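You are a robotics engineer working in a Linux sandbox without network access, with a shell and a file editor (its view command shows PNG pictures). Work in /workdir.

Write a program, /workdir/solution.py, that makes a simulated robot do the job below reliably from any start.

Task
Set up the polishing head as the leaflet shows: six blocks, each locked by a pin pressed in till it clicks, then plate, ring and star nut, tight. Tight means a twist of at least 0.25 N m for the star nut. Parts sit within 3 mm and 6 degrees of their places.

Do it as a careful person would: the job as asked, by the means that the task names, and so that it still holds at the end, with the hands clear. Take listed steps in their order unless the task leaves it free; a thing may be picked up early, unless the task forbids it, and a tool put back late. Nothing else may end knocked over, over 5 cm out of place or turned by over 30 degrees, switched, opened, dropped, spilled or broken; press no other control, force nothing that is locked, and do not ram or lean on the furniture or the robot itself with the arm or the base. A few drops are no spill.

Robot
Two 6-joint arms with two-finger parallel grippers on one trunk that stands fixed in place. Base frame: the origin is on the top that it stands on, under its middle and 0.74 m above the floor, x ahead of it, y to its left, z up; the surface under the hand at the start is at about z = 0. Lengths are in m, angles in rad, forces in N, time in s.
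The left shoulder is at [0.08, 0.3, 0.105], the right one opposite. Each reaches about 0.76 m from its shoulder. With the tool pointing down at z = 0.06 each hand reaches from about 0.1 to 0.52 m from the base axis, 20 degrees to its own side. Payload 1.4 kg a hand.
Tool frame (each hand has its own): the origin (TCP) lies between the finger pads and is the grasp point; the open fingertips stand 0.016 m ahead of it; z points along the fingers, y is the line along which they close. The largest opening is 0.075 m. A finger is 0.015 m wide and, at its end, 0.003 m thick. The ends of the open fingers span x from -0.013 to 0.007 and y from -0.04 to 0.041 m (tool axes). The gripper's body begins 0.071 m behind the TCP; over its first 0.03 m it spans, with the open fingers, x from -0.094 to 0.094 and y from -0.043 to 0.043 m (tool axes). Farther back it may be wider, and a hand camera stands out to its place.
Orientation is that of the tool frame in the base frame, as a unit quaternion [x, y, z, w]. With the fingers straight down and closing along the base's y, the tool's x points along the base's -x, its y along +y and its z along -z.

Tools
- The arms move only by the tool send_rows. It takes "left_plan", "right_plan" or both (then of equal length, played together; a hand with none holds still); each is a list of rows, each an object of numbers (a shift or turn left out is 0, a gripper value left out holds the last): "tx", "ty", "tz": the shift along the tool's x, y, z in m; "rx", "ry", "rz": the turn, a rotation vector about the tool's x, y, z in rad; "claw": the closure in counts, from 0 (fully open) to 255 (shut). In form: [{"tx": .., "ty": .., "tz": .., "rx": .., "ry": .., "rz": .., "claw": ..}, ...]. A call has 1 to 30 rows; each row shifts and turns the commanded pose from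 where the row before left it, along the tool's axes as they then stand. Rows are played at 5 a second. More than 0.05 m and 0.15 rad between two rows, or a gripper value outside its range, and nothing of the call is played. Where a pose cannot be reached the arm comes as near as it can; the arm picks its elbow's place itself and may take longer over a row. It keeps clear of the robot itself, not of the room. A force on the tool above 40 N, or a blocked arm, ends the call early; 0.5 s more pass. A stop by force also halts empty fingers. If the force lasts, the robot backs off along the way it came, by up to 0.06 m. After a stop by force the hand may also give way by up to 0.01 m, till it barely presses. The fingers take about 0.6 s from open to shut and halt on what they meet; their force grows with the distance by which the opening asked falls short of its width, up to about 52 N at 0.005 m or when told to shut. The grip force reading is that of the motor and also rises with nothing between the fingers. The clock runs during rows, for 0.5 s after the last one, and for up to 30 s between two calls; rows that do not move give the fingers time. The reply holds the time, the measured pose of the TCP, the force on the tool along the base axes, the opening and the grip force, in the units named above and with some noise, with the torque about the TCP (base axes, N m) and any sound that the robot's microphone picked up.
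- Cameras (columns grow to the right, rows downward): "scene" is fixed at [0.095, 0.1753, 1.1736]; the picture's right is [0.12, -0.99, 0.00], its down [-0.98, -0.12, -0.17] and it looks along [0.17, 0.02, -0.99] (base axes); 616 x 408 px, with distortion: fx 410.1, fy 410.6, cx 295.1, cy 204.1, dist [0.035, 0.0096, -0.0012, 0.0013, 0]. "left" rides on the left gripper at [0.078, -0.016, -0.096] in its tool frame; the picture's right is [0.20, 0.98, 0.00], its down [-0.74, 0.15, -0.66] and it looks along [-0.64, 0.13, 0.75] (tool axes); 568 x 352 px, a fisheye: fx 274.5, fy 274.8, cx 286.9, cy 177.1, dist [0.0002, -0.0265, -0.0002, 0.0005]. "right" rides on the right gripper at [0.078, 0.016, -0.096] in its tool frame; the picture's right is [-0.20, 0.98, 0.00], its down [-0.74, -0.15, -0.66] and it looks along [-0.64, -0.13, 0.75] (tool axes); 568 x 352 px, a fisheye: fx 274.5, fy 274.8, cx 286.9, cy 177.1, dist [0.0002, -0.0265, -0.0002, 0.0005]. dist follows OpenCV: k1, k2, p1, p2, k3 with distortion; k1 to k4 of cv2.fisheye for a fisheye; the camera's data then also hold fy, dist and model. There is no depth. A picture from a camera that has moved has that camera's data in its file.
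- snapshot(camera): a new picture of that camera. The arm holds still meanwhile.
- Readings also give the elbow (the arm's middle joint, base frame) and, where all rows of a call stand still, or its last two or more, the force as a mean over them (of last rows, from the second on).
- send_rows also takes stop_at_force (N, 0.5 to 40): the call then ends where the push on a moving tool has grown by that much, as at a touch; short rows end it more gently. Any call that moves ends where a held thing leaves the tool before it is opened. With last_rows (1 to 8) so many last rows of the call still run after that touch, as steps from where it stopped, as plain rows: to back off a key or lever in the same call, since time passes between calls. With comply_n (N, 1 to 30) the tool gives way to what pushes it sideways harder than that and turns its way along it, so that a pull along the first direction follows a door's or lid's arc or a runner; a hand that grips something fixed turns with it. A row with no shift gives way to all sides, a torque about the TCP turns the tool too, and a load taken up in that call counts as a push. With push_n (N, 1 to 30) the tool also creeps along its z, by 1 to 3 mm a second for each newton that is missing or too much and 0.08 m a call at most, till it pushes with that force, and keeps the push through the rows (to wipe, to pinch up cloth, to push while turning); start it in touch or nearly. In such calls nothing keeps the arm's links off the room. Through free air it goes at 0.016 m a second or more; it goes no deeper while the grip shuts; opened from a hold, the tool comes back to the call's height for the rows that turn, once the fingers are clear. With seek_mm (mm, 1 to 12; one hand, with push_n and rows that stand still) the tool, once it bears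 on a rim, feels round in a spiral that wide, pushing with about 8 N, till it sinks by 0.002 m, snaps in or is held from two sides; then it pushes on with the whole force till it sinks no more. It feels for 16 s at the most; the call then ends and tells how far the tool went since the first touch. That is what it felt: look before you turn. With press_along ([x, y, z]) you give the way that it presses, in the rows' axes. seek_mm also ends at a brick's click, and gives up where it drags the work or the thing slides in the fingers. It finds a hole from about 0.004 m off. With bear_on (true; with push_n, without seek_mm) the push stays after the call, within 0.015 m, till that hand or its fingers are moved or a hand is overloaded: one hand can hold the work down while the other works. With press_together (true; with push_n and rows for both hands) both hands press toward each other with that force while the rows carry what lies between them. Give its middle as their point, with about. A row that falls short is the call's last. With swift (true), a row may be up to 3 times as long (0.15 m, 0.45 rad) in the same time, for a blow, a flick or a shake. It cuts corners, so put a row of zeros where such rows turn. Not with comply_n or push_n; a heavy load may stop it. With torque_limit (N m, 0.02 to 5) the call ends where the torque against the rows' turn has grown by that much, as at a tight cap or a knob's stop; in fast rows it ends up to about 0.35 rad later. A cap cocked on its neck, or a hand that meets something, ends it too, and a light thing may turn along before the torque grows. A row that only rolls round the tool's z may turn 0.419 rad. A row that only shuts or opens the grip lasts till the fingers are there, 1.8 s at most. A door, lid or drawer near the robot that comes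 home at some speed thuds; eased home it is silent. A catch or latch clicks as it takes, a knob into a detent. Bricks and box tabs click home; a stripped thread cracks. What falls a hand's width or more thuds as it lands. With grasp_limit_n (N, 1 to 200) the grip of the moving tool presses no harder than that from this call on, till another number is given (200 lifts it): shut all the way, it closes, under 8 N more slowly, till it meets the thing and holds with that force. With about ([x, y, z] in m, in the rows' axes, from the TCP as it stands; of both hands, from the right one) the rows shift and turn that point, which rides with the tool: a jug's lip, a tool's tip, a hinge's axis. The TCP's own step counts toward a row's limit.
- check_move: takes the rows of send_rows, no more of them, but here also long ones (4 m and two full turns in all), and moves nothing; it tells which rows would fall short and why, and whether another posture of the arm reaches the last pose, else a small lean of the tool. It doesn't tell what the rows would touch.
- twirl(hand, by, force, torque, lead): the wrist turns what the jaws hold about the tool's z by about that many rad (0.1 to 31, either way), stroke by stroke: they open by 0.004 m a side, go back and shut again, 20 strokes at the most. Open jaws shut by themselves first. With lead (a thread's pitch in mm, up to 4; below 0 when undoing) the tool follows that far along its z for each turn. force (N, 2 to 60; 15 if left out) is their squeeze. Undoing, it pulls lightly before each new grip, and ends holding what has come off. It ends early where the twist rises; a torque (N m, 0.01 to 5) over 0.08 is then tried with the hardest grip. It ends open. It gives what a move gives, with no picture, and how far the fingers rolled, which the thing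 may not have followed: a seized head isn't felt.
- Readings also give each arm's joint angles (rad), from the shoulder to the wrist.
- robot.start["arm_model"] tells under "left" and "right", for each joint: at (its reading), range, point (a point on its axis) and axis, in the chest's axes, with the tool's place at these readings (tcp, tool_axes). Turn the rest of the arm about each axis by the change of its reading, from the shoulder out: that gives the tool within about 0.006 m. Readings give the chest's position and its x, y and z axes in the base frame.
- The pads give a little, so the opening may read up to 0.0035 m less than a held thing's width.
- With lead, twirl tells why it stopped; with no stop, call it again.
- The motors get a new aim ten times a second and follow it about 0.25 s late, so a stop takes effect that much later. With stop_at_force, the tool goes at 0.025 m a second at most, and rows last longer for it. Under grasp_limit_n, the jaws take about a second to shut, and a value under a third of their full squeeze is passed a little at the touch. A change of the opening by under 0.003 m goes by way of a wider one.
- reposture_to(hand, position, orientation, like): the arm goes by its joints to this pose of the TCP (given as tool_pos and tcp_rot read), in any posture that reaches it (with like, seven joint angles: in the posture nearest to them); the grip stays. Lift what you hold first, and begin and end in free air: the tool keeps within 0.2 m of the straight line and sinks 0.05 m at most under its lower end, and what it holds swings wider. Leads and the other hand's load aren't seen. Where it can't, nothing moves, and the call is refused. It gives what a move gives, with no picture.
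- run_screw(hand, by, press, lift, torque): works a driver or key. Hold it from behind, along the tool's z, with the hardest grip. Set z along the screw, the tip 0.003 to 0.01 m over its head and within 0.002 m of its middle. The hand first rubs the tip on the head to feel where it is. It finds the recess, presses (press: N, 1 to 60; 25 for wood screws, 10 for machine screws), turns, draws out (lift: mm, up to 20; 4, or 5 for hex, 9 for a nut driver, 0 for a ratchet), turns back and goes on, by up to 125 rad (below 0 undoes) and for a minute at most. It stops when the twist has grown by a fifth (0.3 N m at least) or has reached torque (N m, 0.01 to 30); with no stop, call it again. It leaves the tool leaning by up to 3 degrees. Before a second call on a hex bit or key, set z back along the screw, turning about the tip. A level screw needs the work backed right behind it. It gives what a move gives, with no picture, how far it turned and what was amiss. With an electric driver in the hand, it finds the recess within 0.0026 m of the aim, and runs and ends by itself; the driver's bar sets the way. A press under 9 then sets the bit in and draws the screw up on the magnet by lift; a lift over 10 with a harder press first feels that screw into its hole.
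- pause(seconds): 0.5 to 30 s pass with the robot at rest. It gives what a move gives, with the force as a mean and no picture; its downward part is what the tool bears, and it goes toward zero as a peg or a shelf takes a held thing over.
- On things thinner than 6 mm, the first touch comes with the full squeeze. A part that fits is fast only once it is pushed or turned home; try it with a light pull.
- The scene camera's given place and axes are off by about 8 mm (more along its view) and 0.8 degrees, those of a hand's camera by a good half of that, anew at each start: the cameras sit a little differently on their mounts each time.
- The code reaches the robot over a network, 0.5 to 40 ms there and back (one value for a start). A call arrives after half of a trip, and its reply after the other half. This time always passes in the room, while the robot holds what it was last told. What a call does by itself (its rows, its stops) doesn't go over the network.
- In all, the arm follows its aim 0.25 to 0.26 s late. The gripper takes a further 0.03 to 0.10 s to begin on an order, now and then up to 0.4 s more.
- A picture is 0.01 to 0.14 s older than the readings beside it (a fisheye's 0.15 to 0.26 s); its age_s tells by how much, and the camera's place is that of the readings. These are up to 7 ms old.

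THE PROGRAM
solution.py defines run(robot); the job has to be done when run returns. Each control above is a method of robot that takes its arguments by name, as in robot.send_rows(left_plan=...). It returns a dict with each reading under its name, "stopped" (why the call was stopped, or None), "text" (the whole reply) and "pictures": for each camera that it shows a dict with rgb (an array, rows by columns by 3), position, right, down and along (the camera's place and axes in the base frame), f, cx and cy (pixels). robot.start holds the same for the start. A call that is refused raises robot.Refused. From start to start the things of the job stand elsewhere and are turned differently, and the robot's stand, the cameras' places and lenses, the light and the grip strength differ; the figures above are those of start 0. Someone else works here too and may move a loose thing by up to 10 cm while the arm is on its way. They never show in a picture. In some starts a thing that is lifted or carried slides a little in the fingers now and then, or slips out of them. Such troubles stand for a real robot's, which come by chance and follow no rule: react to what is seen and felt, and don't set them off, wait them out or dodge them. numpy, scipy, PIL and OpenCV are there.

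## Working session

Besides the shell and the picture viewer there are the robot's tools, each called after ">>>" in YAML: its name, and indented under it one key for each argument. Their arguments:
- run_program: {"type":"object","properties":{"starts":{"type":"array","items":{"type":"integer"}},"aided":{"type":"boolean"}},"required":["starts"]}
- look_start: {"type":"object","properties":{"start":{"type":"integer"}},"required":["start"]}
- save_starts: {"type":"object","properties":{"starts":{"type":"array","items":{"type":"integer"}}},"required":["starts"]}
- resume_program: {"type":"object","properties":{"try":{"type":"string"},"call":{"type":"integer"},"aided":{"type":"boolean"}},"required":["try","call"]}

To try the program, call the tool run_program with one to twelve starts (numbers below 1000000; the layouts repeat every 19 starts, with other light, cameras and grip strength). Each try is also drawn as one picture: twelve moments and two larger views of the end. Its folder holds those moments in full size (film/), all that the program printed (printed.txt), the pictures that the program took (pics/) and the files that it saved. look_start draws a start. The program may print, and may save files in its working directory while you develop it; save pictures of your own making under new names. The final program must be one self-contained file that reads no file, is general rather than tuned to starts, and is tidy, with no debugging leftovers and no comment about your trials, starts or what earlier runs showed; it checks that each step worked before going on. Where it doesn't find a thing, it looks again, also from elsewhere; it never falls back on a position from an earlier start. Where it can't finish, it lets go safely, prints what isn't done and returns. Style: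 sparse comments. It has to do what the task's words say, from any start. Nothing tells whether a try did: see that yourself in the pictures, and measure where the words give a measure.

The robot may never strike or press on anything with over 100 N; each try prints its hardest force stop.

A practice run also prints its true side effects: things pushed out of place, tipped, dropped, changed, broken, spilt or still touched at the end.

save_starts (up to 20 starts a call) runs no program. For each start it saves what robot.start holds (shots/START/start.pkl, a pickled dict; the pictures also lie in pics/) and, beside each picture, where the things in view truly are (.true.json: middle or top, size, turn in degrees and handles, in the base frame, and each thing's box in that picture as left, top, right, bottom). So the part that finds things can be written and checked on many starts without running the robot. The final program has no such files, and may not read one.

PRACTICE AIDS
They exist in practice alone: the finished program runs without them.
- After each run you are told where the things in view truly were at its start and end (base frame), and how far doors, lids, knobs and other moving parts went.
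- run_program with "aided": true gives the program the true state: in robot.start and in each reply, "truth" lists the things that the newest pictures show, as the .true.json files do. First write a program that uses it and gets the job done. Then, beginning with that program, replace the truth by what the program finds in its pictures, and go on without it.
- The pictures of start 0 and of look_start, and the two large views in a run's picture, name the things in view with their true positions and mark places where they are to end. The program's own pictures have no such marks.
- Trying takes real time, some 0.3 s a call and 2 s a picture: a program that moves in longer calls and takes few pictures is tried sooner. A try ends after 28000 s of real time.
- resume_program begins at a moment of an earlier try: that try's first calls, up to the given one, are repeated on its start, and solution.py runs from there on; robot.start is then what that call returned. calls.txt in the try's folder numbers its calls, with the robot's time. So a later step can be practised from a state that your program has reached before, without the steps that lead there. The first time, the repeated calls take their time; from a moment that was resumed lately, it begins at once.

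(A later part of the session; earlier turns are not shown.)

>>> run_program:
  starts: [0,1,2,4,6,12,13,14,15,16,17,18]

```text
start 0: the program ran to its end; ended at 868 s after 430 calls; force stops 0; side effects: none; picture: runs/035_start0/film.png
truly, at the start (base frame, m): polishing head middle [0.336, 0.141, 0.04], turned -85.0 degrees; abrasive block middle [0.255, 0.341, 0.029], turned 178.0 degrees; abrasive block middle [0.133, 0.468, 0.029], turned 149.0 degrees; abrasive block middle [0.264, 0.606, 0.029], turned 96.0 degrees; abrasive block middle [0.408, 0.356, 0.029], turned 40.0 degrees; abrasive block middle [0.347, 0.472, 0.029], turned -40.0 degrees; abrasive block middle [0.462, 0.475, 0.029], turned 94.0 degrees; clamp plate middle [0.438, -0.139, 0.008], turned -13.0 degrees; water ring middle [0.468, -0.241, 0.006], turned -103.0 degrees; lock pin middle [0.179, -0.07, 0.021], turned -109.0 degrees; lock pin middle [0.161, -0.121, 0.021], turned -109.0 degrees; lock pin middle [0.292, -0.329, 0.017], turned -169.0 degrees; lock pin middle [0.23, -0.088, 0.021], turned -109.0 degrees; lock pin middle [0.212, -0.139, 0.021], turned -109.0 degrees; lock pin middle [0.315, -0.252, 0.017], turned 117.0 degrees; star nut middle [0.403, -0.335, 0.008], turned -25.0 degrees
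truly, at the end (base frame, m): polishing head middle [0.336, 0.141, 0.04], turned -85.0 degrees; abrasive block middle [0.262, 0.175, 0.061], turned 155.0 degrees; abrasive block middle [0.403, 0.187, 0.061], turned 35.0 degrees; abrasive block middle [0.343, 0.059, 0.061], turned -85.0 degrees; abrasive block middle [0.41, 0.106, 0.061], turned -26.0 degrees; abrasive block middle [0.27, 0.094, 0.061], turned -145.0 degrees; abrasive block middle [0.329, 0.222, 0.061], turned 94.0 degrees; clamp plate middle [0.438, -0.139, 0.008], turned -13.0 degrees; water ring middle [0.468, -0.241, 0.006], turned -103.0 degrees; lock pin middle [0.179, -0.07, 0.021], turned -109.0 degrees; lock pin middle [0.161, -0.121, 0.021], turned -109.0 degrees; lock pin middle [0.309, -0.129, 0.014], turned 6.0 degrees; lock pin middle [0.23, -0.088, 0.021], turned -109.0 degrees; lock pin middle [0.212, -0.139, 0.021], turned -109.0 degrees; lock pin middle [0.315, -0.252, 0.017], turned 117.0 degrees; star nut middle [0.403, -0.335, 0.008], turned -25.0 degrees
Trouble: the right arm cannot go that way.
Trouble: stance barred
Trouble: the pin cannot be fitted as it is held.
Trouble: the pin has been moved.
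Trouble: the pin has been moved.
Trouble: the pin has been moved.
Trouble: the pin has been moved.
Trouble: the pin has been moved.
Trouble: the pin has been moved.
Trouble: the pin has been moved.
Trouble: the pin has been moved.
Trouble: the pin has been moved.
Not done: fitting the lock pins, fitting the clamp plate, fitting the water ring, fitting the star nut, tightening the star nut.
END calls 430 sim 867.6 real 1730 waiting 1287

start 1: the program ran to its end; ended at 1388 s after 807 calls; force stops 0; side effects: none; picture: runs/035_start1/film.png
truly, at the start (base frame, m): polishing head middle [0.359, 0.152, 0.04], turned 97.0 degrees; abrasive block middle [0.167, 0.385, 0.029], turned -143.0 degrees; abrasive block middle [0.305, 0.418, 0.029], turned -103.0 degrees; abrasive block middle [0.095, 0.509, 0.029], turned -84.0 degrees; abrasive block middle [0.434, 0.362, 0.029], turned 2.0 degrees; abrasive block middle [0.437, 0.445, 0.029], turned 5.0 degrees; abrasive block middle [0.475, 0.589, 0.029], turned -172.0 degrees; clamp plate middle [0.483, -0.115, 0.008], turned -18.0 degrees; water ring middle [0.596, -0.106, 0.006], turned 69.0 degrees; lock pin middle [0.272, -0.058, 0.021], turned -83.0 degrees; lock pin middle [0.279, -0.112, 0.021], turned -83.0 degrees; lock pin middle [0.155, -0.12, 0.017], turned 143.0 degrees; lock pin middle [0.326, -0.052, 0.021], turned -83.0 degrees; lock pin middle [0.332, -0.106, 0.021], turned -83.0 degrees; lock pin middle [0.387, -0.253, 0.017], turned 106.0 degrees; star nut middle [0.435, -0.325, 0.008], turned 131.0 degrees
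truly, at the end (base frame, m): polishing head middle [0.359, 0.152, 0.04], turned 97.0 degrees; abrasive block middle [0.424, 0.201, 0.061], turned 36.0 degrees; abrasive block middle [0.293, 0.104, 0.061], turned -143.0 degrees; abrasive block middle [0.35, 0.233, 0.061], turned 97.0 degrees; abrasive block middle [0.433, 0.12, 0.061], turned -23.0 degrees; abrasive block middle [0.368, 0.071, 0.061], turned -83.0 degrees; abrasive block middle [0.284, 0.185, 0.061], turned 157.0 degrees; clamp plate middle [0.358, 0.152, 0.05], turned 32.0 degrees; water ring middle [0.359, 0.152, 0.063], turned 108.0 degrees; lock pin middle [0.478, 0.101, 0.05], turned -46.0 degrees; lock pin middle [0.255, 0.075, 0.05], turned 72.0 degrees; lock pin middle [0.24, 0.204, 0.05], turned -81.0 degrees; lock pin middle [0.463, 0.23, 0.05], turned 15.0 degrees; lock pin middle [0.374, 0.024, 0.05], turned -25.0 degrees; star nut middle [0.359, 0.152, 0.077], turned 146.0 degrees; pin holder middle [0.305, -0.108, 0.007], turned -83.0 degrees
Trouble: the block has been moved.
Done: the polishing head is set up.
END calls 807 sim 1387.8 real 3150 waiting 2863

start 2: the program ran to its end; ended at 1404 s after 876 calls; force stops 0; side effects: ph pin1 is still touched; picture: runs/035_start2/film.png
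truly, at the start (base frame, m): polishing head middle [0.294, -0.006, 0.04], turned -93.0 degrees; abrasive block middle [0.219, 0.2, 0.029], turned -149.0 degrees; abrasive block middle [0.278, 0.308, 0.029], turned -24.0 degrees; abrasive block middle [0.174, 0.428, 0.029], turned 172.0 degrees; abrasive block middle [0.38, 0.204, 0.029], turned 155.0 degrees; abrasive block middle [0.418, 0.323, 0.029], turned 32.0 degrees; abrasive block middle [0.472, 0.441, 0.029], turned -31.0 degrees; clamp plate middle [0.437, -0.229, 0.008], turned -94.0 degrees; water ring middle [0.461, -0.373, 0.006], turned -133.0 degrees; lock pin middle [0.26, -0.255, 0.021], turned -77.0 degrees; lock pin middle [0.312, -0.243, 0.021], turned -77.0 degrees; lock pin middle [0.325, -0.295, 0.021], turned -77.0 degrees; lock pin middle [0.338, -0.348, 0.021], turned -77.0 degrees; star nut middle [0.299, -0.466, 0.008], turned 101.0 degrees; pin holder middle [0.299, -0.302, 0.007], turned -77.0 degrees; leaflet middle [0.622, 0.05, 0.133], turned -94.0 degrees
truly, at the end (base frame, m): polishing head middle [0.294, -0.006, 0.04], turned -93.0 degrees; abrasive block middle [0.222, -0.043, 0.061], turned -153.0 degrees; abrasive block middle [0.362, -0.05, 0.061], turned -33.0 degrees; abrasive block middle [0.366, 0.031, 0.061], turned 26.0 degrees; abrasive block middle [0.226, 0.039, 0.061], turned 147.0 degrees; abrasive block middle [0.298, 0.076, 0.061], turned 87.0 degrees; abrasive block middle [0.29, -0.087, 0.061], turned -93.0 degrees; clamp plate middle [0.437, -0.229, 0.008], turned -94.0 degrees; water ring middle [0.461, -0.373, 0.006], turned -133.0 degrees; lock pin middle [0.411, 0.056, 0.055], turned 0.0 degrees; lock pin middle [0.301, 0.124, 0.05], turned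 -127.0 degrees; lock pin middle [0.288, -0.135, 0.05], turned -159.0 degrees; lock pin middle [0.403, -0.076, 0.05], turned -111.0 degrees; lock pin middle [0.185, 0.065, 0.05], turned 87.0 degrees; star nut middle [0.299, -0.466, 0.008], turned 101.0 degrees; leaflet middle [0.622, 0.05, 0.133], turned -94.0 degrees
Trouble: the block has been moved.
Trouble: the pin cannot be fitted as it is held.
Trouble: no pin is found that can be put in place.
Trouble: no pin is found that can be put in place.
Trouble: no pin is found that can be put in place.
Trouble: no pin is found that can be put in place.
Trouble: stance barred
Trouble: stance barred
Trouble: the pin cannot be fitted as it is held.
Trouble: no spot to put the pin down.
Trouble: no spot to put the pin down.
Trouble: no spot to put the pin down.
Trouble: no spot to put the pin down.
Trouble: no spot to put the pin down.
Trouble: no spot to put the pin down.
Trouble: no spot to put the pin down.
Trouble: no spot to put the pin down.
Trouble: no spot to put the pin down.
Trouble: no spot to put the pin down.
Trouble: no spot to put the pin down.
Trouble: no spot to put the pin down.
Trouble: no spot to put the pin down.
Trouble: no spot to put the pin down.
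Not done: fitting the lock pins, fitting the clamp plate, fitting the water ring, fitting the star nut, tightening the star nut.
END calls 876 sim 1404.0 real 2907 waiting 2551

start 4: the program ran to its end; ended at 1113 s after 744 calls; force stops 0; side effects: ph pin2 is still touched; picture: runs/035_start4/film.png
truly, at the start (base frame, m): polishing head middle [0.389, 0.146, 0.04], turned -93.0 degrees; abrasive block middle [0.275, 0.343, 0.029], turned 179.0 degrees; abrasive block middle [0.272, 0.444, 0.029], turned -30.0 degrees; abrasive block middle [0.143, 0.45, 0.029], turned 24.0 degrees; abrasive block middle [0.455, 0.368, 0.029], turned -8.0 degrees; abrasive block middle [0.518, 0.461, 0.029], turned -148.0 degrees; abrasive block middle [0.413, 0.509, 0.029], turned -56.0 degrees; clamp plate middle [0.454, -0.081, 0.008], turned -102.0 degrees; water ring middle [0.482, -0.254, 0.006], turned 37.0 degrees; lock pin middle [0.292, -0.094, 0.021], turned -95.0 degrees; lock pin middle [0.287, -0.148, 0.021], turned -95.0 degrees; lock pin middle [0.07, -0.073, 0.017], turned -145.0 degrees; lock pin middle [0.346, -0.099, 0.021], turned -95.0 degrees; lock pin middle [0.341, -0.152, 0.021], turned -95.0 degrees; lock pin middle [0.337, -0.206, 0.021], turned -95.0 degrees; star nut middle [0.331, -0.307, 0.008], turned -160.0 degrees
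truly, at the end (base frame, m): polishing head middle [0.389, 0.146, 0.04], turned -93.0 degrees; abrasive block middle [0.393, 0.227, 0.061], turned 86.0 degrees; abrasive block middle [0.461, 0.183, 0.061], turned 26.0 degrees; abrasive block middle [0.384, 0.065, 0.061], turned -93.0 degrees; abrasive block middle [0.456, 0.101, 0.061], turned -33.0 degrees; abrasive block middle [0.321, 0.19, 0.061], turned 146.0 degrees; abrasive block middle [0.316, 0.11, 0.061], turned -153.0 degrees; clamp plate middle [0.454, -0.081, 0.008], turned -102.0 degrees; water ring middle [0.482, -0.254, 0.006], turned 37.0 degrees; lock pin middle [0.292, -0.094, 0.021], turned -95.0 degrees; lock pin middle [0.497, 0.075, 0.05], turned -68.0 degrees; lock pin middle [0.275, 0.084, 0.059], turned 43.0 degrees; lock pin middle [0.504, 0.204, 0.05], turned -20.0 degrees; lock pin middle [0.28, 0.217, 0.05], turned -69.0 degrees; lock pin middle [0.381, 0.016, 0.05], turned -128.0 degrees; star nut middle [0.331, -0.307, 0.008], turned -160.0 degrees
Trouble: no clear way for the right arm.
Trouble: no clear way for the right arm.
Trouble: the pin has been moved.
Trouble: stance barred
Trouble: stance barred
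Trouble: stance barred
Trouble: the pin does not go in.
Trouble: no spot to put the pin down.
Trouble: no spot to put the pin down.
Trouble: no spot to put the pin down.
Trouble: no spot to put the pin down.
Trouble: no spot to put the pin down.
Trouble: no spot to put the pin down.
Trouble: no spot to put the pin down.
Trouble: no spot to put the pin down.
Trouble: no spot to put the pin down.
Trouble: no spot to put the pin down.
Trouble: no spot to put the pin down.
Trouble: no spot to put the pin down.
Trouble: no spot to put the pin down.
Trouble: no spot to put the pin down.
Trouble: no spot to put the pin down.
Trouble: no spot to put the pin down.
Not done: fitting the lock pins, fitting the clamp plate, fitting the water ring, fitting the star nut, tightening the star nut.
END calls 744 sim 1113.1 real 2514 waiting 2186

start 6: the program ran to its end; ended at 1306 s after 788 calls; force stops 0; side effects: none; picture: runs/035_start6/film.png
truly, at the start (base frame, m): polishing head middle [0.295, 0.094, 0.04], turned -98.0 degrees; abrasive block middle [0.27, 0.317, 0.029], turned 9.0 degrees; abrasive block middle [0.309, 0.397, 0.029], turned -16.0 degrees; abrasive block middle [0.33, 0.525, 0.029], turned -9.0 degrees; abrasive block middle [0.394, 0.322, 0.029], turned 0.0 degrees; abrasive block middle [0.488, 0.339, 0.029], turned 173.0 degrees; abrasive block middle [0.505, 0.425, 0.029], turned -89.0 degrees; clamp plate middle [0.481, -0.167, 0.008], turned 87.0 degrees; water ring middle [0.351, -0.299, 0.006], turned 63.0 degrees; lock pin middle [0.263, -0.111, 0.021], turned -90.0 degrees; lock pin middle [0.263, -0.165, 0.021], turned -90.0 degrees; lock pin middle [0.497, -0.011, 0.017], turned -57.0 degrees; lock pin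 middle [0.317, -0.165, 0.021], turned -90.0 degrees; lock pin middle [0.383, -0.234, 0.017], turned -149.0 degrees; star nut middle [0.549, -0.3, 0.008], turned -13.0 degrees; pin holder middle [0.29, -0.165, 0.007], turned -90.0 degrees
truly, at the end (base frame, m): polishing head middle [0.295, 0.094, 0.04], turned -99.0 degrees; abrasive block middle [0.307, 0.175, 0.061], turned 81.0 degrees; abrasive block middle [0.359, 0.044, 0.061], turned -39.0 degrees; abrasive block middle [0.283, 0.014, 0.061], turned -99.0 degrees; abrasive block middle [0.371, 0.125, 0.061], turned 21.0 degrees; abrasive block middle [0.232, 0.145, 0.061], turned 141.0 degrees; abrasive block middle [0.22, 0.065, 0.061], turned -159.0 degrees; clamp plate middle [0.295, 0.094, 0.05], turned 122.0 degrees; water ring middle [0.295, 0.094, 0.063], turned 120.0 degrees; lock pin middle [0.315, 0.223, 0.05], turned 65.0 degrees; lock pin middle [0.276, -0.034, 0.05], turned 86.0 degrees; lock pin middle [0.194, 0.175, 0.05], turned -59.0 degrees; lock pin middle [0.175, 0.047, 0.05], turned 64.0 degrees; lock pin middle [0.397, 0.014, 0.05], turned -163.0 degrees; star nut middle [0.295, 0.094, 0.077], turned -9.0 degrees; pin holder middle [0.29, -0.165, 0.007], turned -90.0 degrees
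Trouble: the right arm cannot go that way.
Trouble: stance barred
Trouble: the pin cannot be fitted as it is held.
Done: the polishing head is set up.
END calls 788 sim 1305.7 real 2922 waiting 2591

start 12: the program ran to its end; ended at 724 s after 482 calls; force stops 0; side effects: ph pin4 is still touched; picture: runs/035_start12/film.png
truly, at the start (base frame, m): polishing head middle [0.352, 0.144, 0.04], turned 175.0 degrees; abrasive block middle [0.293, 0.391, 0.029], turned 174.0 degrees; abrasive block middle [0.233, 0.511, 0.029], turned -57.0 degrees; abrasive block middle [0.283, 0.656, 0.029], turned -178.0 degrees; abrasive block middle [0.419, 0.384, 0.029], turned -151.0 degrees; abrasive block middle [0.34, 0.511, 0.029], turned -71.0 degrees; abrasive block middle [0.49, 0.548, 0.029], turned 36.0 degrees; clamp plate middle [0.501, -0.105, 0.008], turned -170.0 degrees; water ring middle [0.456, -0.236, 0.006], turned -165.0 degrees; lock pin middle [0.235, -0.143, 0.017], turned 145.0 degrees; lock pin middle [0.106, -0.018, 0.017], turned 86.0 degrees; lock pin middle [0.143, -0.137, 0.017], turned -153.0 degrees; lock pin middle [0.376, -0.085, 0.021], turned -102.0 degrees; lock pin middle [0.365, -0.138, 0.021], turned -102.0 degrees; lock pin middle [0.353, -0.191, 0.021], turned -102.0 degrees; star nut middle [0.405, -0.321, 0.008], turned 128.0 degrees
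truly, at the end (base frame, m): polishing head middle [0.352, 0.144, 0.04], turned 175.0 degrees; abrasive block middle [0.318, 0.218, 0.061], turned 114.0 degrees; abrasive block middle [0.387, 0.07, 0.061], turned -65.0 degrees; abrasive block middle [0.399, 0.21, 0.061], turned 55.0 degrees; abrasive block middle [0.271, 0.151, 0.061], turned 174.0 degrees; abrasive block middle [0.305, 0.078, 0.061], turned -126.0 degrees; abrasive block middle [0.434, 0.137, 0.061], turned -5.0 degrees; clamp plate middle [0.501, -0.105, 0.008], turned -170.0 degrees; water ring middle [0.456, -0.236, 0.006], turned -165.0 degrees; lock pin middle [0.481, 0.132, 0.05], turned -150.0 degrees; lock pin middle [0.106, -0.018, 0.017], turned 86.0 degrees; lock pin middle [0.143, -0.137, 0.017], turned -153.0 degrees; lock pin middle [0.377, -0.085, 0.021], turned -102.0 degrees; lock pin middle [0.221, 0.155, 0.062], turned 95.0 degrees; lock pin middle [0.407, 0.026, 0.05], turned -145.0 degrees; star nut middle [0.405, -0.321, 0.008], turned 128.0 degrees
Trouble: stance barred
Trouble: the right arm was stopped.
Trouble: stance barred
Trouble: the pin cannot be fitted as it is held.
Trouble: the right arm cannot go that way.
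Trouble: the right arm cannot go that way.
Trouble: the right arm cannot go that way.
Trouble: the right arm cannot go that way.
Trouble: the right arm cannot go that way.
Trouble: the right arm cannot go that way.
Trouble: the right arm cannot go that way.
Trouble: the right arm cannot go that way.
Trouble: the right arm cannot go that way.
Trouble: the right arm cannot go that way.
Trouble: the right arm cannot go that way.
Trouble: the right arm cannot go that way.
Trouble: the right arm cannot go that way.
Trouble: the right arm cannot go that way.
Trouble: the right arm cannot go that way.
Trouble: the right arm cannot go that way.
Trouble: the right arm cannot go that way.
Trouble: the right arm cannot go that way.
Trouble: the right arm cannot go that way.
Not done: fitting the lock pins, fitting the clamp plate, fitting the water ring, fitting the star nut, tightening the star nut.
END calls 482 sim 724.2 real 1544 waiting 1281

start 13: the program ran to its end; ended at 1438 s after 915 calls; force stops 0; side effects: none; picture: runs/035_start13/film.png
truly, at the start (base frame, m): polishing head middle [0.303, 0.253, 0.04], turned -95.0 degrees; abrasive block middle [0.131, 0.456, 0.029], turned 0.0 degrees; abrasive block middle [0.253, 0.573, 0.029], turned -41.0 degrees; abrasive block middle [0.152, 0.568, 0.029], turned -72.0 degrees; abrasive block middle [0.363, 0.457, 0.029], turned -6.0 degrees; abrasive block middle [0.426, 0.575, 0.029], turned -15.0 degrees; abrasive block middle [0.496, 0.669, 0.029], turned 88.0 degrees; clamp plate middle [0.475, 0.006, 0.008], turned -107.0 degrees; water ring middle [0.416, -0.1, 0.006], turned 166.0 degrees; lock pin middle [0.291, 0.052, 0.021], turned -93.0 degrees; lock pin middle [0.284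, -0.056, 0.021], turned -93.0 degrees; lock pin middle [0.345, 0.048, 0.021], turned -93.0 degrees; lock pin middle [0.341, -0.005, 0.021], turned -93.0 degrees; lock pin middle [0.338, -0.059, 0.021], turned -93.0 degrees; star nut middle [0.262, -0.14, 0.008], turned -160.0 degrees; leaflet middle [0.666, 0.333, 0.133], turned -99.0 degrees
truly, at the end (base frame, m): polishing head middle [0.303, 0.253, 0.04], turned -95.0 degrees; abrasive block middle [0.296, 0.172, 0.061], turned -95.0 degrees; abrasive block middle [0.23, 0.219, 0.061], turned -156.0 degrees; abrasive block middle [0.237, 0.299, 0.061], turned 145.0 degrees; abrasive block middle [0.37, 0.206, 0.061], turned -35.0 degrees; abrasive block middle [0.377, 0.287, 0.061], turned 25.0 degrees; abrasive block middle [0.31, 0.334, 0.061], turned 85.0 degrees; clamp plate middle [0.303, 0.253, 0.05], turned -83.0 degrees; water ring middle [0.303, 0.253, 0.063], turned -109.0 degrees; lock pin middle [0.315, 0.382, 0.05], turned 41.0 degrees; lock pin middle [0.197, 0.327, 0.05], turned 46.0 degrees; lock pin middle [0.421, 0.307, 0.05], turned -7.0 degrees; lock pin middle [0.186, 0.198, 0.05], turned 161.0 degrees; lock pin middle [0.292, 0.124, 0.05], turned -138.0 degrees; lock pin middle [0.409, 0.178, 0.05], turned -79.0 degrees; star nut middle [0.303, 0.253, 0.077], turned 176.0 degrees
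Trouble: the ring does not sit in its place.
Trouble: the ring does not sit in its place.
Trouble: the ring does not sit in its place.
Done: the polishing head is set up.
END calls 915 sim 1437.8 real 3536 waiting 3235

start 14: the program ran to its end; ended at 1404 s after 839 calls; force stops 0; side effects: none; picture: runs/035_start14/film.png
truly, at the start (base frame, m): polishing head middle [0.291, 0.147, 0.04], turned -91.0 degrees; abrasive block middle [0.207, 0.335, 0.029], turned 4.0 degrees; abrasive block middle [0.321, 0.416, 0.029], turned -69.0 degrees; abrasive block middle [0.154, 0.591, 0.029], turned 137.0 degrees; abrasive block middle [0.426, 0.37, 0.029], turned -59.0 degrees; abrasive block middle [0.443, 0.488, 0.029], turned 179.0 degrees; abrasive block middle [0.348, 0.616, 0.029], turned -136.0 degrees; clamp plate middle [0.437, -0.135, 0.008], turned -66.0 degrees; water ring middle [0.527, -0.247, 0.006], turned 157.0 degrees; lock pin middle [0.102, -0.031, 0.017], turned 29.0 degrees; lock pin middle [0.111, -0.1, 0.017], turned -28.0 degrees; lock pin middle [0.179, -0.097, 0.017], turned -176.0 degrees; lock pin middle [0.323, -0.048, 0.021], turned -88.0 degrees; lock pin middle [0.325, -0.102, 0.021], turned -88.0 degrees; lock pin middle [0.345, -0.275, 0.017], turned -166.0 degrees; star nut middle [0.407, -0.362, 0.008], turned -4.0 degrees
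truly, at the end (base frame, m): polishing head middle [0.291, 0.147, 0.04], turned -91.0 degrees; abrasive block middle [0.22, 0.107, 0.061], turned -151.0 degrees; abrasive block middle [0.29, 0.065, 0.061], turned -91.0 degrees; abrasive block middle [0.362, 0.187, 0.061], turned 29.0 degrees; abrasive block middle [0.361, 0.105, 0.061], turned -31.0 degrees; abrasive block middle [0.221, 0.188, 0.061], turned 150.0 degrees; abrasive block middle [0.292, 0.228, 0.061], turned 89.0 degrees; clamp plate middle [0.291, 0.146, 0.05], turned -29.0 degrees; water ring middle [0.291, 0.146, 0.063], turned -139.0 degrees; lock pin middle [0.178, 0.083, 0.05], turned -108.0 degrees; lock pin middle [0.293, 0.276, 0.05], turned 134.0 degrees; lock pin middle [0.404, 0.21, 0.05], turned -10.0 degrees; lock pin middle [0.29, 0.017, 0.05], turned -119.0 degrees; lock pin middle [0.18, 0.213, 0.05], turned -113.0 degrees; star nut middle [0.291, 0.147, 0.077], turned -1.0 degrees; pin holder middle [0.298, -0.103, 0.007], turned -88.0 degrees
Trouble: the right arm cannot go that way.
Trouble: stance barred
Trouble: the right arm cannot go that way.
Trouble: stance barred
Trouble: no clear way for the left arm.
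Done: the polishing head is set up.
END calls 839 sim 1404.0 real 3289 waiting 2949

start 15: the program ran to its end; ended at 1259 s after 760 calls; force stops 0; side effects: none; picture: runs/035_start15/film.png
truly, at the start (base frame, m): polishing head middle [0.346, 0.157, 0.04], turned -91.0 degrees; abrasive block middle [0.361, 0.374, 0.029], turned 7.0 degrees; abrasive block middle [0.231, 0.367, 0.029], turned -161.0 degrees; abrasive block middle [0.27, 0.472, 0.029], turned -39.0 degrees; abrasive block middle [0.496, 0.358, 0.029], turned 174.0 degrees; abrasive block middle [0.498, 0.473, 0.029], turned 74.0 degrees; abrasive block middle [0.4, 0.547, 0.029], turned -10.0 degrees; clamp plate middle [0.414, -0.069, 0.008], turned -101.0 degrees; water ring middle [0.516, -0.162, 0.006], turned 13.0 degrees; lock pin middle [0.167, -0.055, 0.021], turned -111.0 degrees; lock pin middle [0.148, -0.106, 0.021], turned -111.0 degrees; lock pin middle [0.129, -0.156, 0.021], turned -111.0 degrees; lock pin middle [0.218, -0.074, 0.021], turned -111.0 degrees; lock pin middle [0.199, -0.125, 0.021], turned -111.0 degrees; lock pin middle [0.18, -0.175, 0.021], turned -111.0 degrees; star nut middle [0.364, -0.212, 0.008], turned 61.0 degrees
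truly, at the end (base frame, m): polishing head middle [0.346, 0.157, 0.04], turned -91.0 degrees; abrasive block middle [0.416, 0.115, 0.061], turned -31.0 degrees; abrasive block middle [0.348, 0.238, 0.061], turned 89.0 degrees; abrasive block middle [0.275, 0.118, 0.061], turned -151.0 degrees; abrasive block middle [0.277, 0.198, 0.061], turned 149.0 degrees; abrasive block middle [0.417, 0.196, 0.061], turned 29.0 degrees; abrasive block middle [0.344, 0.075, 0.061], turned -91.0 degrees; clamp plate middle [0.346, 0.157, 0.05], turned -95.0 degrees; water ring middle [0.346, 0.156, 0.063], turned 56.0 degrees; lock pin middle [0.344, 0.027, 0.05], turned -116.0 degrees; lock pin middle [0.235, 0.223, 0.05], turned -20.0 degrees; lock pin middle [0.233, 0.094, 0.05], turned 173.0 degrees; lock pin middle [0.457, 0.09, 0.05], turned -68.0 degrees; star nut middle [0.346, 0.157, 0.077], turned 34.0 degrees; pin holder middle [0.174, -0.114, 0.007], turned -110.0 degrees
Trouble: the left arm cannot go that way.
Done: the polishing head is set up.
END calls 760 sim 1259.3 real 2892 waiting 2605

start 16: the program ran to its end; ended at 1357 s after 804 calls; force stops 0; side effects: none; picture: runs/035_start16/film.png
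truly, at the start (base frame, m): polishing head middle [0.304, -0.053, 0.04], turned -179.0 degrees; abrasive block middle [0.225, 0.153, 0.029], turned 33.0 degrees; abrasive block middle [0.183, 0.273, 0.029], turned 122.0 degrees; abrasive block middle [0.272, 0.266, 0.029], turned -93.0 degrees; abrasive block middle [0.449, 0.152, 0.029], turned 166.0 degrees; abrasive block middle [0.464, 0.282, 0.029], turned -12.0 degrees; abrasive block middle [0.337, 0.356, 0.029], turned 15.0 degrees; clamp plate middle [0.484, -0.313, 0.008], turned -142.0 degrees; water ring middle [0.44, -0.477, 0.006], turned 37.0 degrees; lock pin middle [0.058, -0.141, 0.017], turned -138.0 degrees; lock pin middle [0.286, -0.335, 0.021], turned -80.0 degrees; lock pin middle [0.161, -0.383, 0.017], turned 70.0 degrees; lock pin middle [0.33, -0.273, 0.021], turned -80.0 degrees; lock pin middle [0.339, -0.326, 0.021], turned -80.0 degrees; lock pin middle [0.287, -0.486, 0.017], turned 76.0 degrees; star nut middle [0.236, -0.553, 0.008], turned -6.0 degrees
truly, at the end (base frame, m): polishing head middle [0.304, -0.053, 0.04], turned -179.0 degrees; abrasive block middle [0.346, -0.123, 0.061], turned -59.0 degrees; abrasive block middle [0.344, 0.018, 0.061], turned 61.0 degrees; abrasive block middle [0.265, -0.124, 0.061], turned -120.0 degrees; abrasive block middle [0.263, 0.017, 0.061], turned 120.0 degrees; abrasive block middle [0.222, -0.054, 0.061], turned -180.0 degrees; abrasive block middle [0.386, -0.051, 0.061], turned 1.0 degrees; lock pin middle [0.367, 0.061, 0.05], turned -78.0 degrees; lock pin middle [0.241, -0.166, 0.05], turned 68.0 degrees; lock pin middle [0.238, 0.058, 0.05], turned 39.0 degrees; lock pin middle [0.175, -0.055, 0.05], turned 99.0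 degrees; lock pin middle [0.434, -0.051, 0.05], turned 112.0 degrees; pin holder middle [0.313, -0.331, 0.007], turned -81.0 degrees
Done: the polishing head is set up.
END calls 804 sim 1357.1 real 3050 waiting 2759

start 17: the program ran to its end; ended at 893 s after 544 calls; force stops 0; side effects: none; picture: runs/035_start17/film.png
truly, at the start (base frame, m): polishing head middle [0.309, 0.115, 0.04], turned -94.0 degrees; abrasive block middle [0.173, 0.321, 0.029], turned 21.0 degrees; abrasive block middle [0.248, 0.429, 0.029], turned -128.0 degrees; abrasive block middle [0.315, 0.32, 0.029], turned 7.0 degrees; abrasive block middle [0.413, 0.364, 0.029], turned 0.0 degrees; abrasive block middle [0.369, 0.531, 0.029], turned 22.0 degrees; clamp plate middle [0.415, -0.153, 0.008], turned -68.0 degrees; water ring middle [0.236, -0.316, 0.006], turned 118.0 degrees; lock pin middle [0.212, -0.098, 0.021], turned -79.0 degrees; lock pin middle [0.222, -0.151, 0.021], turned -79.0 degrees; lock pin middle [0.076, -0.1, 0.017], turned 74.0 degrees; lock pin middle [0.265, -0.087, 0.021], turned -79.0 degrees; lock pin middle [0.275, -0.14, 0.021], turned -79.0 degrees; lock pin middle [0.285, -0.194, 0.021], turned -79.0 degrees; star nut middle [0.383, -0.346, 0.008], turned 37.0 degrees; pin holder middle [0.248, -0.146, 0.007], turned -79.0 degrees
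truly, at the end (base frame, m): polishing head middle [0.309, 0.115, 0.04], turned -94.0 degrees; abrasive block middle [0.315, 0.196, 0.061], turned 85.0 degrees; abrasive block middle [0.236, 0.08, 0.061], turned -154.0 degrees; abrasive block middle [0.242, 0.16, 0.061], turned 146.0 degrees; abrasive block middle [0.377, 0.069, 0.061], turned -35.0 degrees; abrasive block middle [0.303, 0.033, 0.061], turned -94.0 degrees; abrasive block middle [0.382, 0.15, 0.061], turned 26.0 degrees; clamp plate middle [0.415, -0.153, 0.008], turned -68.0 degrees; water ring middle [0.236, -0.316, 0.006], turned 118.0 degrees; lock pin middle [0.193, 0.059, 0.05], turned -164.0 degrees; lock pin middle [0.416, 0.042, 0.05], turned -42.0 degrees; lock pin middle [0.332, -0.22, 0.012], turned -146.0 degrees; lock pin middle [0.319, 0.243, 0.05], turned 66.0 degrees; lock pin middle [0.3, -0.015, 0.05], turned -175.0 degrees; star nut middle [0.383, -0.346, 0.008], turned 37.0 degrees; pin holder middle [0.249, -0.144, 0.007], turned -79.0 degrees
Trouble: no pin is found that can be put in place.
Trouble: no pin is found that can be put in place.
Trouble: no pin is found that can be put in place.
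Trouble: no clear way for the left arm.
Trouble: no clear way for the left arm.
Trouble: no clear way for the left arm.
Trouble: no clear way for the left arm.
Trouble: no clear way for the left arm.
Trouble: the right arm cannot go that way.
Trouble: stance barred
Trouble: the pin cannot be fitted as it is held.
Trouble: the pin has been moved.
Not done: fitting the lock pins, fitting the clamp plate, fitting the water ring, fitting the star nut, tightening the star nut.
END calls 544 sim 892.5 real 1766 waiting 1480

start 18: the program ran to its end; ended at 1298 s after 774 calls; force stops 0; side effects: none; picture: runs/035_start18/film.png
truly, at the start (base frame, m): polishing head middle [0.34, 0.15, 0.04], turned -90.0 degrees; abrasive block middle [0.29, 0.372, 0.029], turned 3.0 degrees; abrasive block middle [0.322, 0.503, 0.029], turned -38.0 degrees; abrasive block middle [0.147, 0.5, 0.029], turned 173.0 degrees; abrasive block middle [0.409, 0.377, 0.029], turned 35.0 degrees; abrasive block middle [0.464, 0.504, 0.029], turned 114.0 degrees; abrasive block middle [0.493, 0.649, 0.029], turned -88.0 degrees; clamp plate middle [0.503, -0.07, 0.008], turned -98.0 degrees; water ring middle [0.485, -0.209, 0.006], turned 129.0 degrees; lock pin middle [0.266, -0.029, 0.021], turned -90.0 degrees; lock pin middle [0.115, -0.007, 0.017], turned 131.0 degrees; lock pin middle [0.265, -0.137, 0.021], turned -90.0 degrees; lock pin middle [0.385, -0.025, 0.017], turned 174.0 degrees; lock pin middle [0.377, -0.078, 0.017], turned -117.0 degrees; lock pin middle [0.319, -0.137, 0.021], turned -90.0 degrees; star nut middle [0.42, -0.285, 0.008], turned 160.0 degrees
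truly, at the end (base frame, m): polishing head middle [0.34, 0.15, 0.04], turned -90.0 degrees; abrasive block middle [0.41, 0.109, 0.061], turned -30.0 degrees; abrasive block middle [0.34, 0.069, 0.061], turned -90.0 degrees; abrasive block middle [0.27, 0.191, 0.061], turned 150.0 degrees; abrasive block middle [0.41, 0.191, 0.061], turned 30.0 degrees; abrasive block middle [0.34, 0.231, 0.061], turned 90.0 degrees; abrasive block middle [0.27, 0.11, 0.061], turned -150.0 degrees; clamp plate middle [0.34, 0.15, 0.05], turned -67.0 degrees; water ring middle [0.34, 0.149, 0.063], turned 172.0 degrees; lock pin middle [0.34, 0.28, 0.05], turned 48.0 degrees; lock pin middle [0.228, 0.215, 0.05], turned -65.0 degrees; lock pin middle [0.452, 0.085, 0.05], turned -60.0 degrees; lock pin middle [0.34, 0.02, 0.05], turned 122.0 degrees; lock pin middle [0.228, 0.085, 0.05], turned -94.0 degrees; star nut middle [0.34, 0.15, 0.077], turned -155.0 degrees; pin holder middle [0.293, -0.083, 0.007], turned -90.0 degrees
Trouble: the block has been moved.
Done: the polishing head is set up.
END calls 774 sim 1298.3 real 3069 waiting 2779
```

```bash
cd /workdir && python3 dev/n1.py 035 pin; cat dev/ctx.sh; for s in 0; do awk '/MOVE pin/{f=1} f' runs/035_start$s/notes.txt | cut -c1-220 | head -90; done
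```

```text
86 attempts 58 ok
2 292 -- r 0 t22 seen -5.1 -1.4 4.8| sett -2.6 -0.2 4.1| down -2.5 -0.2 -0.7| slid 0.4 2.3 -1.4| upri -1.0 1.1 -2.5| seen -0.0 1.4 -3.1| lowe -0.1 1.4 -4.3| pres -1.6 4.7 -5.0| 
2 315 -- r 0 t22 seen -3.5 -1.3 3.9| sett -4.2 -1.4 5.0| down -3.9 -1.2 0.2| slid -0.5 0.3 0.4| upri 21.2 -2.5 -10.7| seen 22.3 -2.2 -10.7| 
2 334 -- r 0 t22 seen -3.7 1.1 5.2| sett -3.5 2.1 5.8| down -3.0 -0.3 -0.1| slid -1.5 0.6 0.0| upri 7.9 1.5 0.0| seen 8.5 1.3 -1.0| the pin cannot be fit
2 704 -- l 0 t60 seen -1.2 1.5 5.0| sett -2.0 -0.0 4.9| down -2.4 -0.6 0.2| slid 0.6 0.3 -1.3| upri 0.6 -0.0 -2.7| seen 1.0 0.4 -2.4| lowe 0.9 0.4 -3.7| pres 4.8 1.5 4.1| 
2 728 -- l 0 t60 seen -2.2 -0.2 7.3| sett -2.5 -0.5 2.9| down -1.0 -1.4 0.4| slid 1.3 0.5 0.1| upri 0.3 -0.1 -2.5| seen 0.8 0.3 -2.4| lowe 0.7 0.3 -3.8| pres 3.3 2.6 5.5| 
2 753 -- l 0 t60 seen -2.1 1.7 6.7| sett -2.1 1.7 6.7| down -2.9 0.6 -0.0| slid 0.6 0.7 -0.3| upri 0.1 0.6 -3.1| seen 0.7 0.4 -2.7| lowe 0.6 0.3 -3.9| pres 3.4 2.3 5.3| 
2 775 -- l 0 t60 seen -2.6 -0.9 5.8| sett -2.6 -0.9 5.8| down -3.9 -1.7 0.4| slid -0.2 -2.5 -0.2| upri 4.1 -0.4 -1.0| seen 4.6 -0.6 -0.0| stance barred
2 790 -- l 0 t60 seen -3.4 -0.3 5.9| sett -3.1 0.2 5.8| down -2.3 0.1 0.5| slid -0.0 -0.1 -1.8| upri -0.6 -0.2 -4.1| seen -0.5 0.4 -3.7| lowe -0.4 0.4 -3.8| pres -0.2 0.4 -6.3| 
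2 813 -- l 0 t60 seen -3.5 0.9 7.8| sett -2.9 -0.2 5.1| down -2.1 -0.3 0.2| slid -0.6 0.2 -1.0| upri -1.7 0.2 -3.2| seen -0.5 0.4 -3.4| lowe -0.1 0.4 -4.0| pres 0.0 0.2 -6.3| 
2 839 -- l 0 t60 seen -3.6 2.1 5.9| sett -3.6 2.1 5.9| down -3.0 1.0 -0.3| slid -0.2 0.2 -2.0| upri -0.8 0.3 -3.5| seen -0.4 0.5 -3.2| lowe -0.4 0.7 -3.4| pres -0.3 0.4 -6.0| 
2 861 -- l 0 t60 seen -3.8 -0.9 5.0| sett -3.8 -0.9 5.0| down -3.6 -1.0 0.5| slid -0.3 0.8 -1.5| upri 0.3 0.1 -3.6| seen -0.1 0.7 -3.1| lowe -0.1 0.7 -3.8| pres 0.4 0.7 -5.3| no spot to put the pi
4 476 -- l 3 t60 seen -3.9 -1.3 7.0| sett -3.1 -0.6 5.3| down -2.3 0.7 -0.6| slid -0.1 0.2 -1.9| upri -0.9 0.6 -3.4| seen -0.4 0.2 -2.9| lowe -0.5 0.2 -3.6| pres -0.9 0.3 -2.0| 
4 499 -- l 3 t60 seen -3.8 -0.6 6.1| sett -3.8 -0.6 6.1| down -1.7 0.6 0.9| slid 0.2 -0.2 -0.5| upri -0.9 0.6 -2.6| seen -0.4 0.4 -2.7| lowe -0.4 0.4 -3.6| pres -1.0 0.6 -2.5| 
4 521 -- l 3 t60 seen -4.1 -0.0 6.3| sett -3.2 0.8 4.8| down -1.5 2.0 0.9| slid 0.4 0.3 -0.5| upri -0.9 0.9 -2.7| seen -0.5 0.4 -2.3| lowe -0.4 0.4 -3.2| pres -1.0 0.7 -1.6| 
4 544 -- l 3 t60 seen -4.0 -3.2 7.2| sett -3.7 -2.7 5.1| down -2.7 -2.1 1.5| slid -0.0 -1.5 1.6| upri -1.5 1.2 -2.4| seen -0.5 0.6 -2.1| lowe -0.3 0.4 -3.2| pres -0.6 0.8 -0.9| stance barred
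4 569 -- l 3 t60 seen -3.1 -0.2 7.8| sett -2.9 -0.7 4.7| down -2.3 0.1 0.8| slid 0.6 0.1 0.1| upri -0.1 0.6 -2.1| seen -0.5 0.3 -2.0| lowe -0.6 0.3 -3.3| pres -1.5 0.3 1.0| 
4 593 -- l 3 t60 seen -3.2 -1.2 5.7| sett -3.2 -1.2 5.7| down -2.8 -0.8 2.3| slid 0.8 -0.1 0.8| upri 0.1 0.8 -2.1| seen -0.6 0.3 -2.1| lowe -0.6 0.2 -3.5| pres -2.7 -2.1 5.6| 
4 616 -- l 3 t60 seen -3.4 1.0 6.8| sett -2.7 -0.1 6.0| down -2.1 0.5 0.3| slid 0.4 -0.3 0.1| upri 0.1 1.3 -2.6| seen -0.5 0.1 -2.0| lowe -0.6 -0.0 -3.6| pres -2.4 -1.6 5.4| 
4 639 -- l 3 t60 seen -4.1 -2.4 6.2| sett -4.1 -2.9 5.2| down -2.5 -2.1 2.3| slid -0.1 0.4 0.1| upri -1.0 0.8 -1.6| seen -0.4 0.7 -1.6| lowe -0.3 0.7 -2.8| pres -1.0 0.6 -4.7| stance barred
4 664 -- l 3 t60 seen -3.0 -2.4 8.6| sett -2.6 -1.7 5.3| down 0.2 0.8 0.7| slid 0.5 0.2 0.5| upri -1.1 0.1 -1.4| seen -0.6 0.5 -1.6| lowe -0.6 0.3 -3.0| pres -2.8 -0.8 5.8| 
4 688 -- l 3 t60 seen -3.2 -1.4 8.4| sett -3.1 -0.2 4.8| down -2.2 0.2 1.1| slid 0.4 0.5 -0.2| upri -0.3 0.8 -1.6| seen -0.6 0.4 -1.6| lowe -0.6 0.3 -3.2| pres -1.7 0.4 1.8| 
4 711 -- l 3 t60 seen -3.9 1.0 5.7| sett -3.0 0.1 5.7| down -0.1 0.1 2.1| slid 0.7 0.7 -0.1| upri -0.8 0.8 -1.7| seen -0.6 0.4 -1.8| lowe -0.5 0.2 -3.5| pres -1.4 0.3 1.0| 
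4 736 -- l 3 t60 seen -3.1 -0.5 6.3| sett -2.7 -1.9 5.6| down -2.4 -2.6 1.8| slid 0.9 -3.3 2.3| upri 1.0 -2.8 1.7| seen 1.0 -3.9 1.7| no spot to put the pi
12 379 -- r 3 t12 seen -3.5 -0.8 5.4| sett -3.5 -0.8 5.4| down -2.9 -0.5 1.2| slid 1.9 -2.3 -0.1| upri 1.2 -1.8 -0.8| seen 0.8 -0.5 -1.1| 
12 393 -- r 3 t12 seen -4.8 0.3 4.6| sett -2.9 0.2 4.2| down -2.4 0.2 1.4| slid 1.9 -1.6 0.8| upri 0.5 -1.5 -0.8| seen 0.8 -0.4 -1.0| 
12 409 -- r 3 t12 seen -2.7 0.9 5.7| sett -2.7 0.9 5.7| down -2.3 1.3 2.2| slid 2.1 -2.1 1.9| upri 1.1 -1.7 0.3| seen 0.9 -0.4 -0.5| 
12 424 -- r 3 t12 seen -2.4 -0.7 4.7| sett -2.8 -2.3 4.3| down -1.9 -2.9 2.0| slid 1.9 -1.8 0.6| upri 0.3 -0.8 -0.1| seen 0.9 -0.4 0.1| stance barred
12 442 -- r 3 t12 the right arm cannot 
#!/bin/bash
# ctx.sh run start pattern before after
grep -v '\] look' /workdir/runs/$1_start$2/notes.txt | grep -B${4:-8} -A${5:-2} -m${6:-1} -- "$3" | cut -c1-${W:-210}
MOVE pin 286 421.1 [ 0.29 -0.33  0.  ] right 2 tilt 25 0.0178
  [291] look right 0.3s pi7:0.87/2 pi8:1.00/1 nu11:0.83/2 ri10:0.67/1 pl9:0.78/0
  [297] look right 0.3s pi7:0.89/1 pi8:0.97/1 nu11:0.90/1 ri10:0.75/1
   grip miss [ 0.1  0.1  1.  -0.1 -0.1  0.2] gap 12.0
   width 0.0167
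Trouble: the right arm cannot go that way.
Trouble: stance barred
Trouble: the pin cannot be fitted as it is held.
CHECKPOINT 303  t=461.4
  [306] look right 0.6s he0:0.94/1 pi7:0.98/2 pi15:0.94/2 pi6:0.93/1 ho12:1.00/2 pi8:0.62/0! pl9:0.96/1 bl16:0.97/1 bl3:0.84/1
MOVE pin 314 478.3 [ 0.3  -0.16  0.  ] right 2 tilt 30 0.0178
  [319] look right 0.9s he0:0.58/1 pi15:0.10/0! ho12:0.95/2 pi8:0.63/2 pi13:0.59/1! pi6:0.64/1 pi7:0.21/1! nu11:0.92/1 pl9:0.95/1 ri10:0.68/0 bl5:0.94/1 bl16:0.79/0 bl1:0.74/0 bl3:0.95/0 bl2:1.00/0 bl4:0.73/0!
A pin has to be looked for again.
A pin has to be looked for again.
   found pin False [ 0.22 -0.14  0.  ] 0 0.97 32
Trouble: the pin has been moved.
CHECKPOINT 319  t=500.2
  [322] look right 0.7s he0:0.90/1 pi7:0.91/1 pl8:0.80/1 ri9:0.68/0 pi15:0.43/1! ho11:0.89/2 pi13:0.82/0! bl3:0.88/0
  [327] look right 0.4s pl8:0.74/1 pi15:0.96/1 pi6:0.91/1 ri9:0.80/0 ho11:0.99/1 pi13:0.95/0 pi12:0.91/0 nu10:0.89/0
  [330] look right 0.8s he0:0.86/0 pi15:1.00/1 ho11:0.38/1! pi7:0.96/1 pi6:0.71/1 pi12:0.87/1! nu10:0.88/0 pl8:1.00/1 ri9:0.21/0! bl14:1.00/0 bl5:0.92/0 bl3:0.82/0 bl4:0.85/0 bl2:0.83/0
A holder has to be looked for again.
   found pin True [ 0.3  -0.17  0.02] 11 0.76 19
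MOVE pin 330 527.3 [ 0.3  -0.17  0.02] right None tilt 102 0.0178
  [333] look right 0.6s he0:0.79/0 pi15:0.32/1! pi6:1.00/1 pi7:0.97/1 pl8:1.00/1 bl13:0.95/1 bl5:0.87/1 nu10:1.00/0 bl3:0.74/0 bl4:0.64/0!
A pin has to be looked for again.
   found pin True [ 0.3  -0.16  0.02] -6 0.7 26
Trouble: the pin has been moved.
CHECKPOINT 333  t=552.0
MOVE pin 333 552.0 [ 0.3  -0.16  0.02] right None tilt 102 0.0178
  [336] look right 0.4s he0:0.90/0 pi15:0.68/1 pi7:0.97/1 bl13:1.00/1 pl8:0.98/1 ri9:0.61/0 nu10:0.95/0 bl3:0.81/1
  [341] look right 0.3s he0:1.00/1 pi15:0.46/1! pi7:1.00/1 pl8:1.00/1 ri9:0.87/0! nu10:1.00/1
   grip miss [ 1.1  0.1  1.   0.  -0.4  0.2] gap 12.0
   width 0.0156
  [348] look right 1.7s he0:0.96/2 pi15:0.29/0! pl8:0.76/1 pi14:0.97/2 pi6:0.89/1 pi12:0.71/1 pi11:0.68/1 bl13:1.00/1 bl3:0.86/1
   found holder False [ 0.19 -0.13 -0.  ] 70 1.0 143
CHECKPOINT 355  t=600.4
MOVE pin 355 600.4 [ 0.32 -0.14  0.02] left 1 tilt 60 0.0178
  [364] look left 0.5s he0:0.88/2 pi6:1.00/2 bl13:0.79/1 pi12:1.00/1 ho16:1.00/1 pi14:0.84/1 pi15:0.26/0! pl8:1.00/3 pi7:0.97/0 ri9:0.68/0 nu10:0.94/0
A pin has to be looked for again.
   found pin True [ 0.31 -0.12  0.02] -70 0.69 24
Trouble: the pin has been moved.
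CHECKPOINT 364  t=630.9
MOVE pin 364 630.9 [ 0.31 -0.12  0.02] right None tilt 102 0.0178
  [371] look right 0.3s pi16:0.27/1! pi6:1.00/1 pi11:0.95/1 pi14:1.00/1 ho15:0.96/2 pi12:0.78/0 pl8:1.00/1 pi7:0.97/0 ri9:0.92/0 nu10:0.88/0
A pin has to be looked for again.
Trouble: the pin has been moved.
CHECKPOINT 371  t=659.0
  [376] look right 0.4s he0:0.88/1 pi7:0.91/1 pl8:0.78/1 ri9:0.75/0 pi14:1.00/0 ho15:0.88/1 pi12:0.92/0! bl3:0.96/0
  [381] look right 0.4s pl8:0.77/1 pi14:0.96/0 pi6:0.96/0 ri9:0.78/0 ho15:1.00/1 pi12:0.95/0 pi11:0.91/0 nu10:0.91/0
   found pin True [ 0.32 -0.15  0.02] 124 0.71 17
MOVE pin 381 682.5 [ 0.32 -0.15  0.02] right 2 tilt 60 0.0178
  [384] look right 0.3s pi14:0.88/1 ho15:0.85/1 pi16:0.27/1! pl8:1.00/3 pi7:0.91/0 ri9:0.61/0 nu10:0.85/1
A pin has to be looked for again.
   found pin True [ 0.3  -0.12  0.02] -45 0.69 25
Trouble: the pin has been moved.
CHECKPOINT 384  t=703.0
MOVE pin 384 703.0 [ 0.3  -0.12  0.02] right None tilt 102 0.0178
  [387] look right 0.3s he0:1.00/0! pi16:0.22/1! pi14:1.00/1 ho15:0.51/1! pi12:0.93/1! pl8:0.99/0 pi7:0.94/0 ri9:0.76/0 nu10:0.64/0!
A pin has to be looked for again.
Trouble: the pin has been moved.
CHECKPOINT 387  t=721.8
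  [392] look right 0.5s he0:0.84/1 pi7:0.95/0 pl8:0.75/1 ri9:0.74/0 pi14:1.00/0 ho15:0.90/1 pi12:0.75/0! bl3:0.92/0
  [397] look right 0.4s pl8:0.80/1 pi14:1.00/0 pi6:0.91/0 ri9:0.78/0 ho15:1.00/1 pi12:0.95/0 pi11:0.91/0 nu10:0.94/0
   found pin True [ 0.32 -0.15  0.02] 124 0.71 17
MOVE pin 397 744.3 [ 0.32 -0.15  0.02] left None tilt 72 0.0178
  [404] look left 0.3s he0:0.98/2 bl13:0.75/1 pi14:0.90/2 ho15:1.00/1 pi16:0.23/1! pl8:1.00/2 pi7:0.94/0 ri9:0.71/0 nu10:0.78/0
A pin has to be looked for again.
   found pin True [ 0.3  -0.12  0.02] -47 0.74 29
Trouble: the pin has been moved.
CHECKPOINT 404  t=773.8
MOVE pin 404 773.8 [ 0.3  -0.12  0.02] right None tilt 88 0.0178
  [411] look right 0.3s pi16:0.16/0! pi14:1.00/1 ho15:0.95/1 pi12:0.93/0! pl8:0.99/1 ri9:0.73/0! nu10:0.92/0!
A pin has to be looked for again.
Trouble: the pin has been moved.
CHECKPOINT 411  t=803.2
  [416] look right 0.7s he0:0.90/1 pi7:0.95/1 pl8:0.74/1 ri9:0.69/0 pi14:1.00/0 ho15:0.84/1 pi12:0.92/0! bl3:0.96/0
  [421] look right 0.3s pl8:0.73/1 pi7:0.91/0! pi14:0.96/0 pi6:0.91/0 ri9:0.83/0 ho15:1.00/1 pi12:0.95/0 pi11:0.95/0 nu10:0.88/0
   found pin True [ 0.32 -0.15  0.02] 125 0.71 17
MOVE pin 421 825.5 [ 0.32 -0.15  0.02] right None tilt 102 0.0178
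  [426] look right 0.5s he0:0.98/1 pi16:0.32/2! pl8:0.88/2 pi14:0.86/1 ho15:0.99/1 pi12:0.66/0 bl13:1.00/0 bl3:0.89/1
A pin has to be looked for again.
   found pin True [ 0.32 -0.15  0.02] 117 0.7 26
Trouble: the pin has been moved.
CHECKPOINT 426  t=857.3
Not done: fitting the lock pins, fitting the clamp plate, fitting the water ring, fitting the star nut, tightening the star nut.
END calls 430 sim 867.6 real 1730 waiting 1287
```

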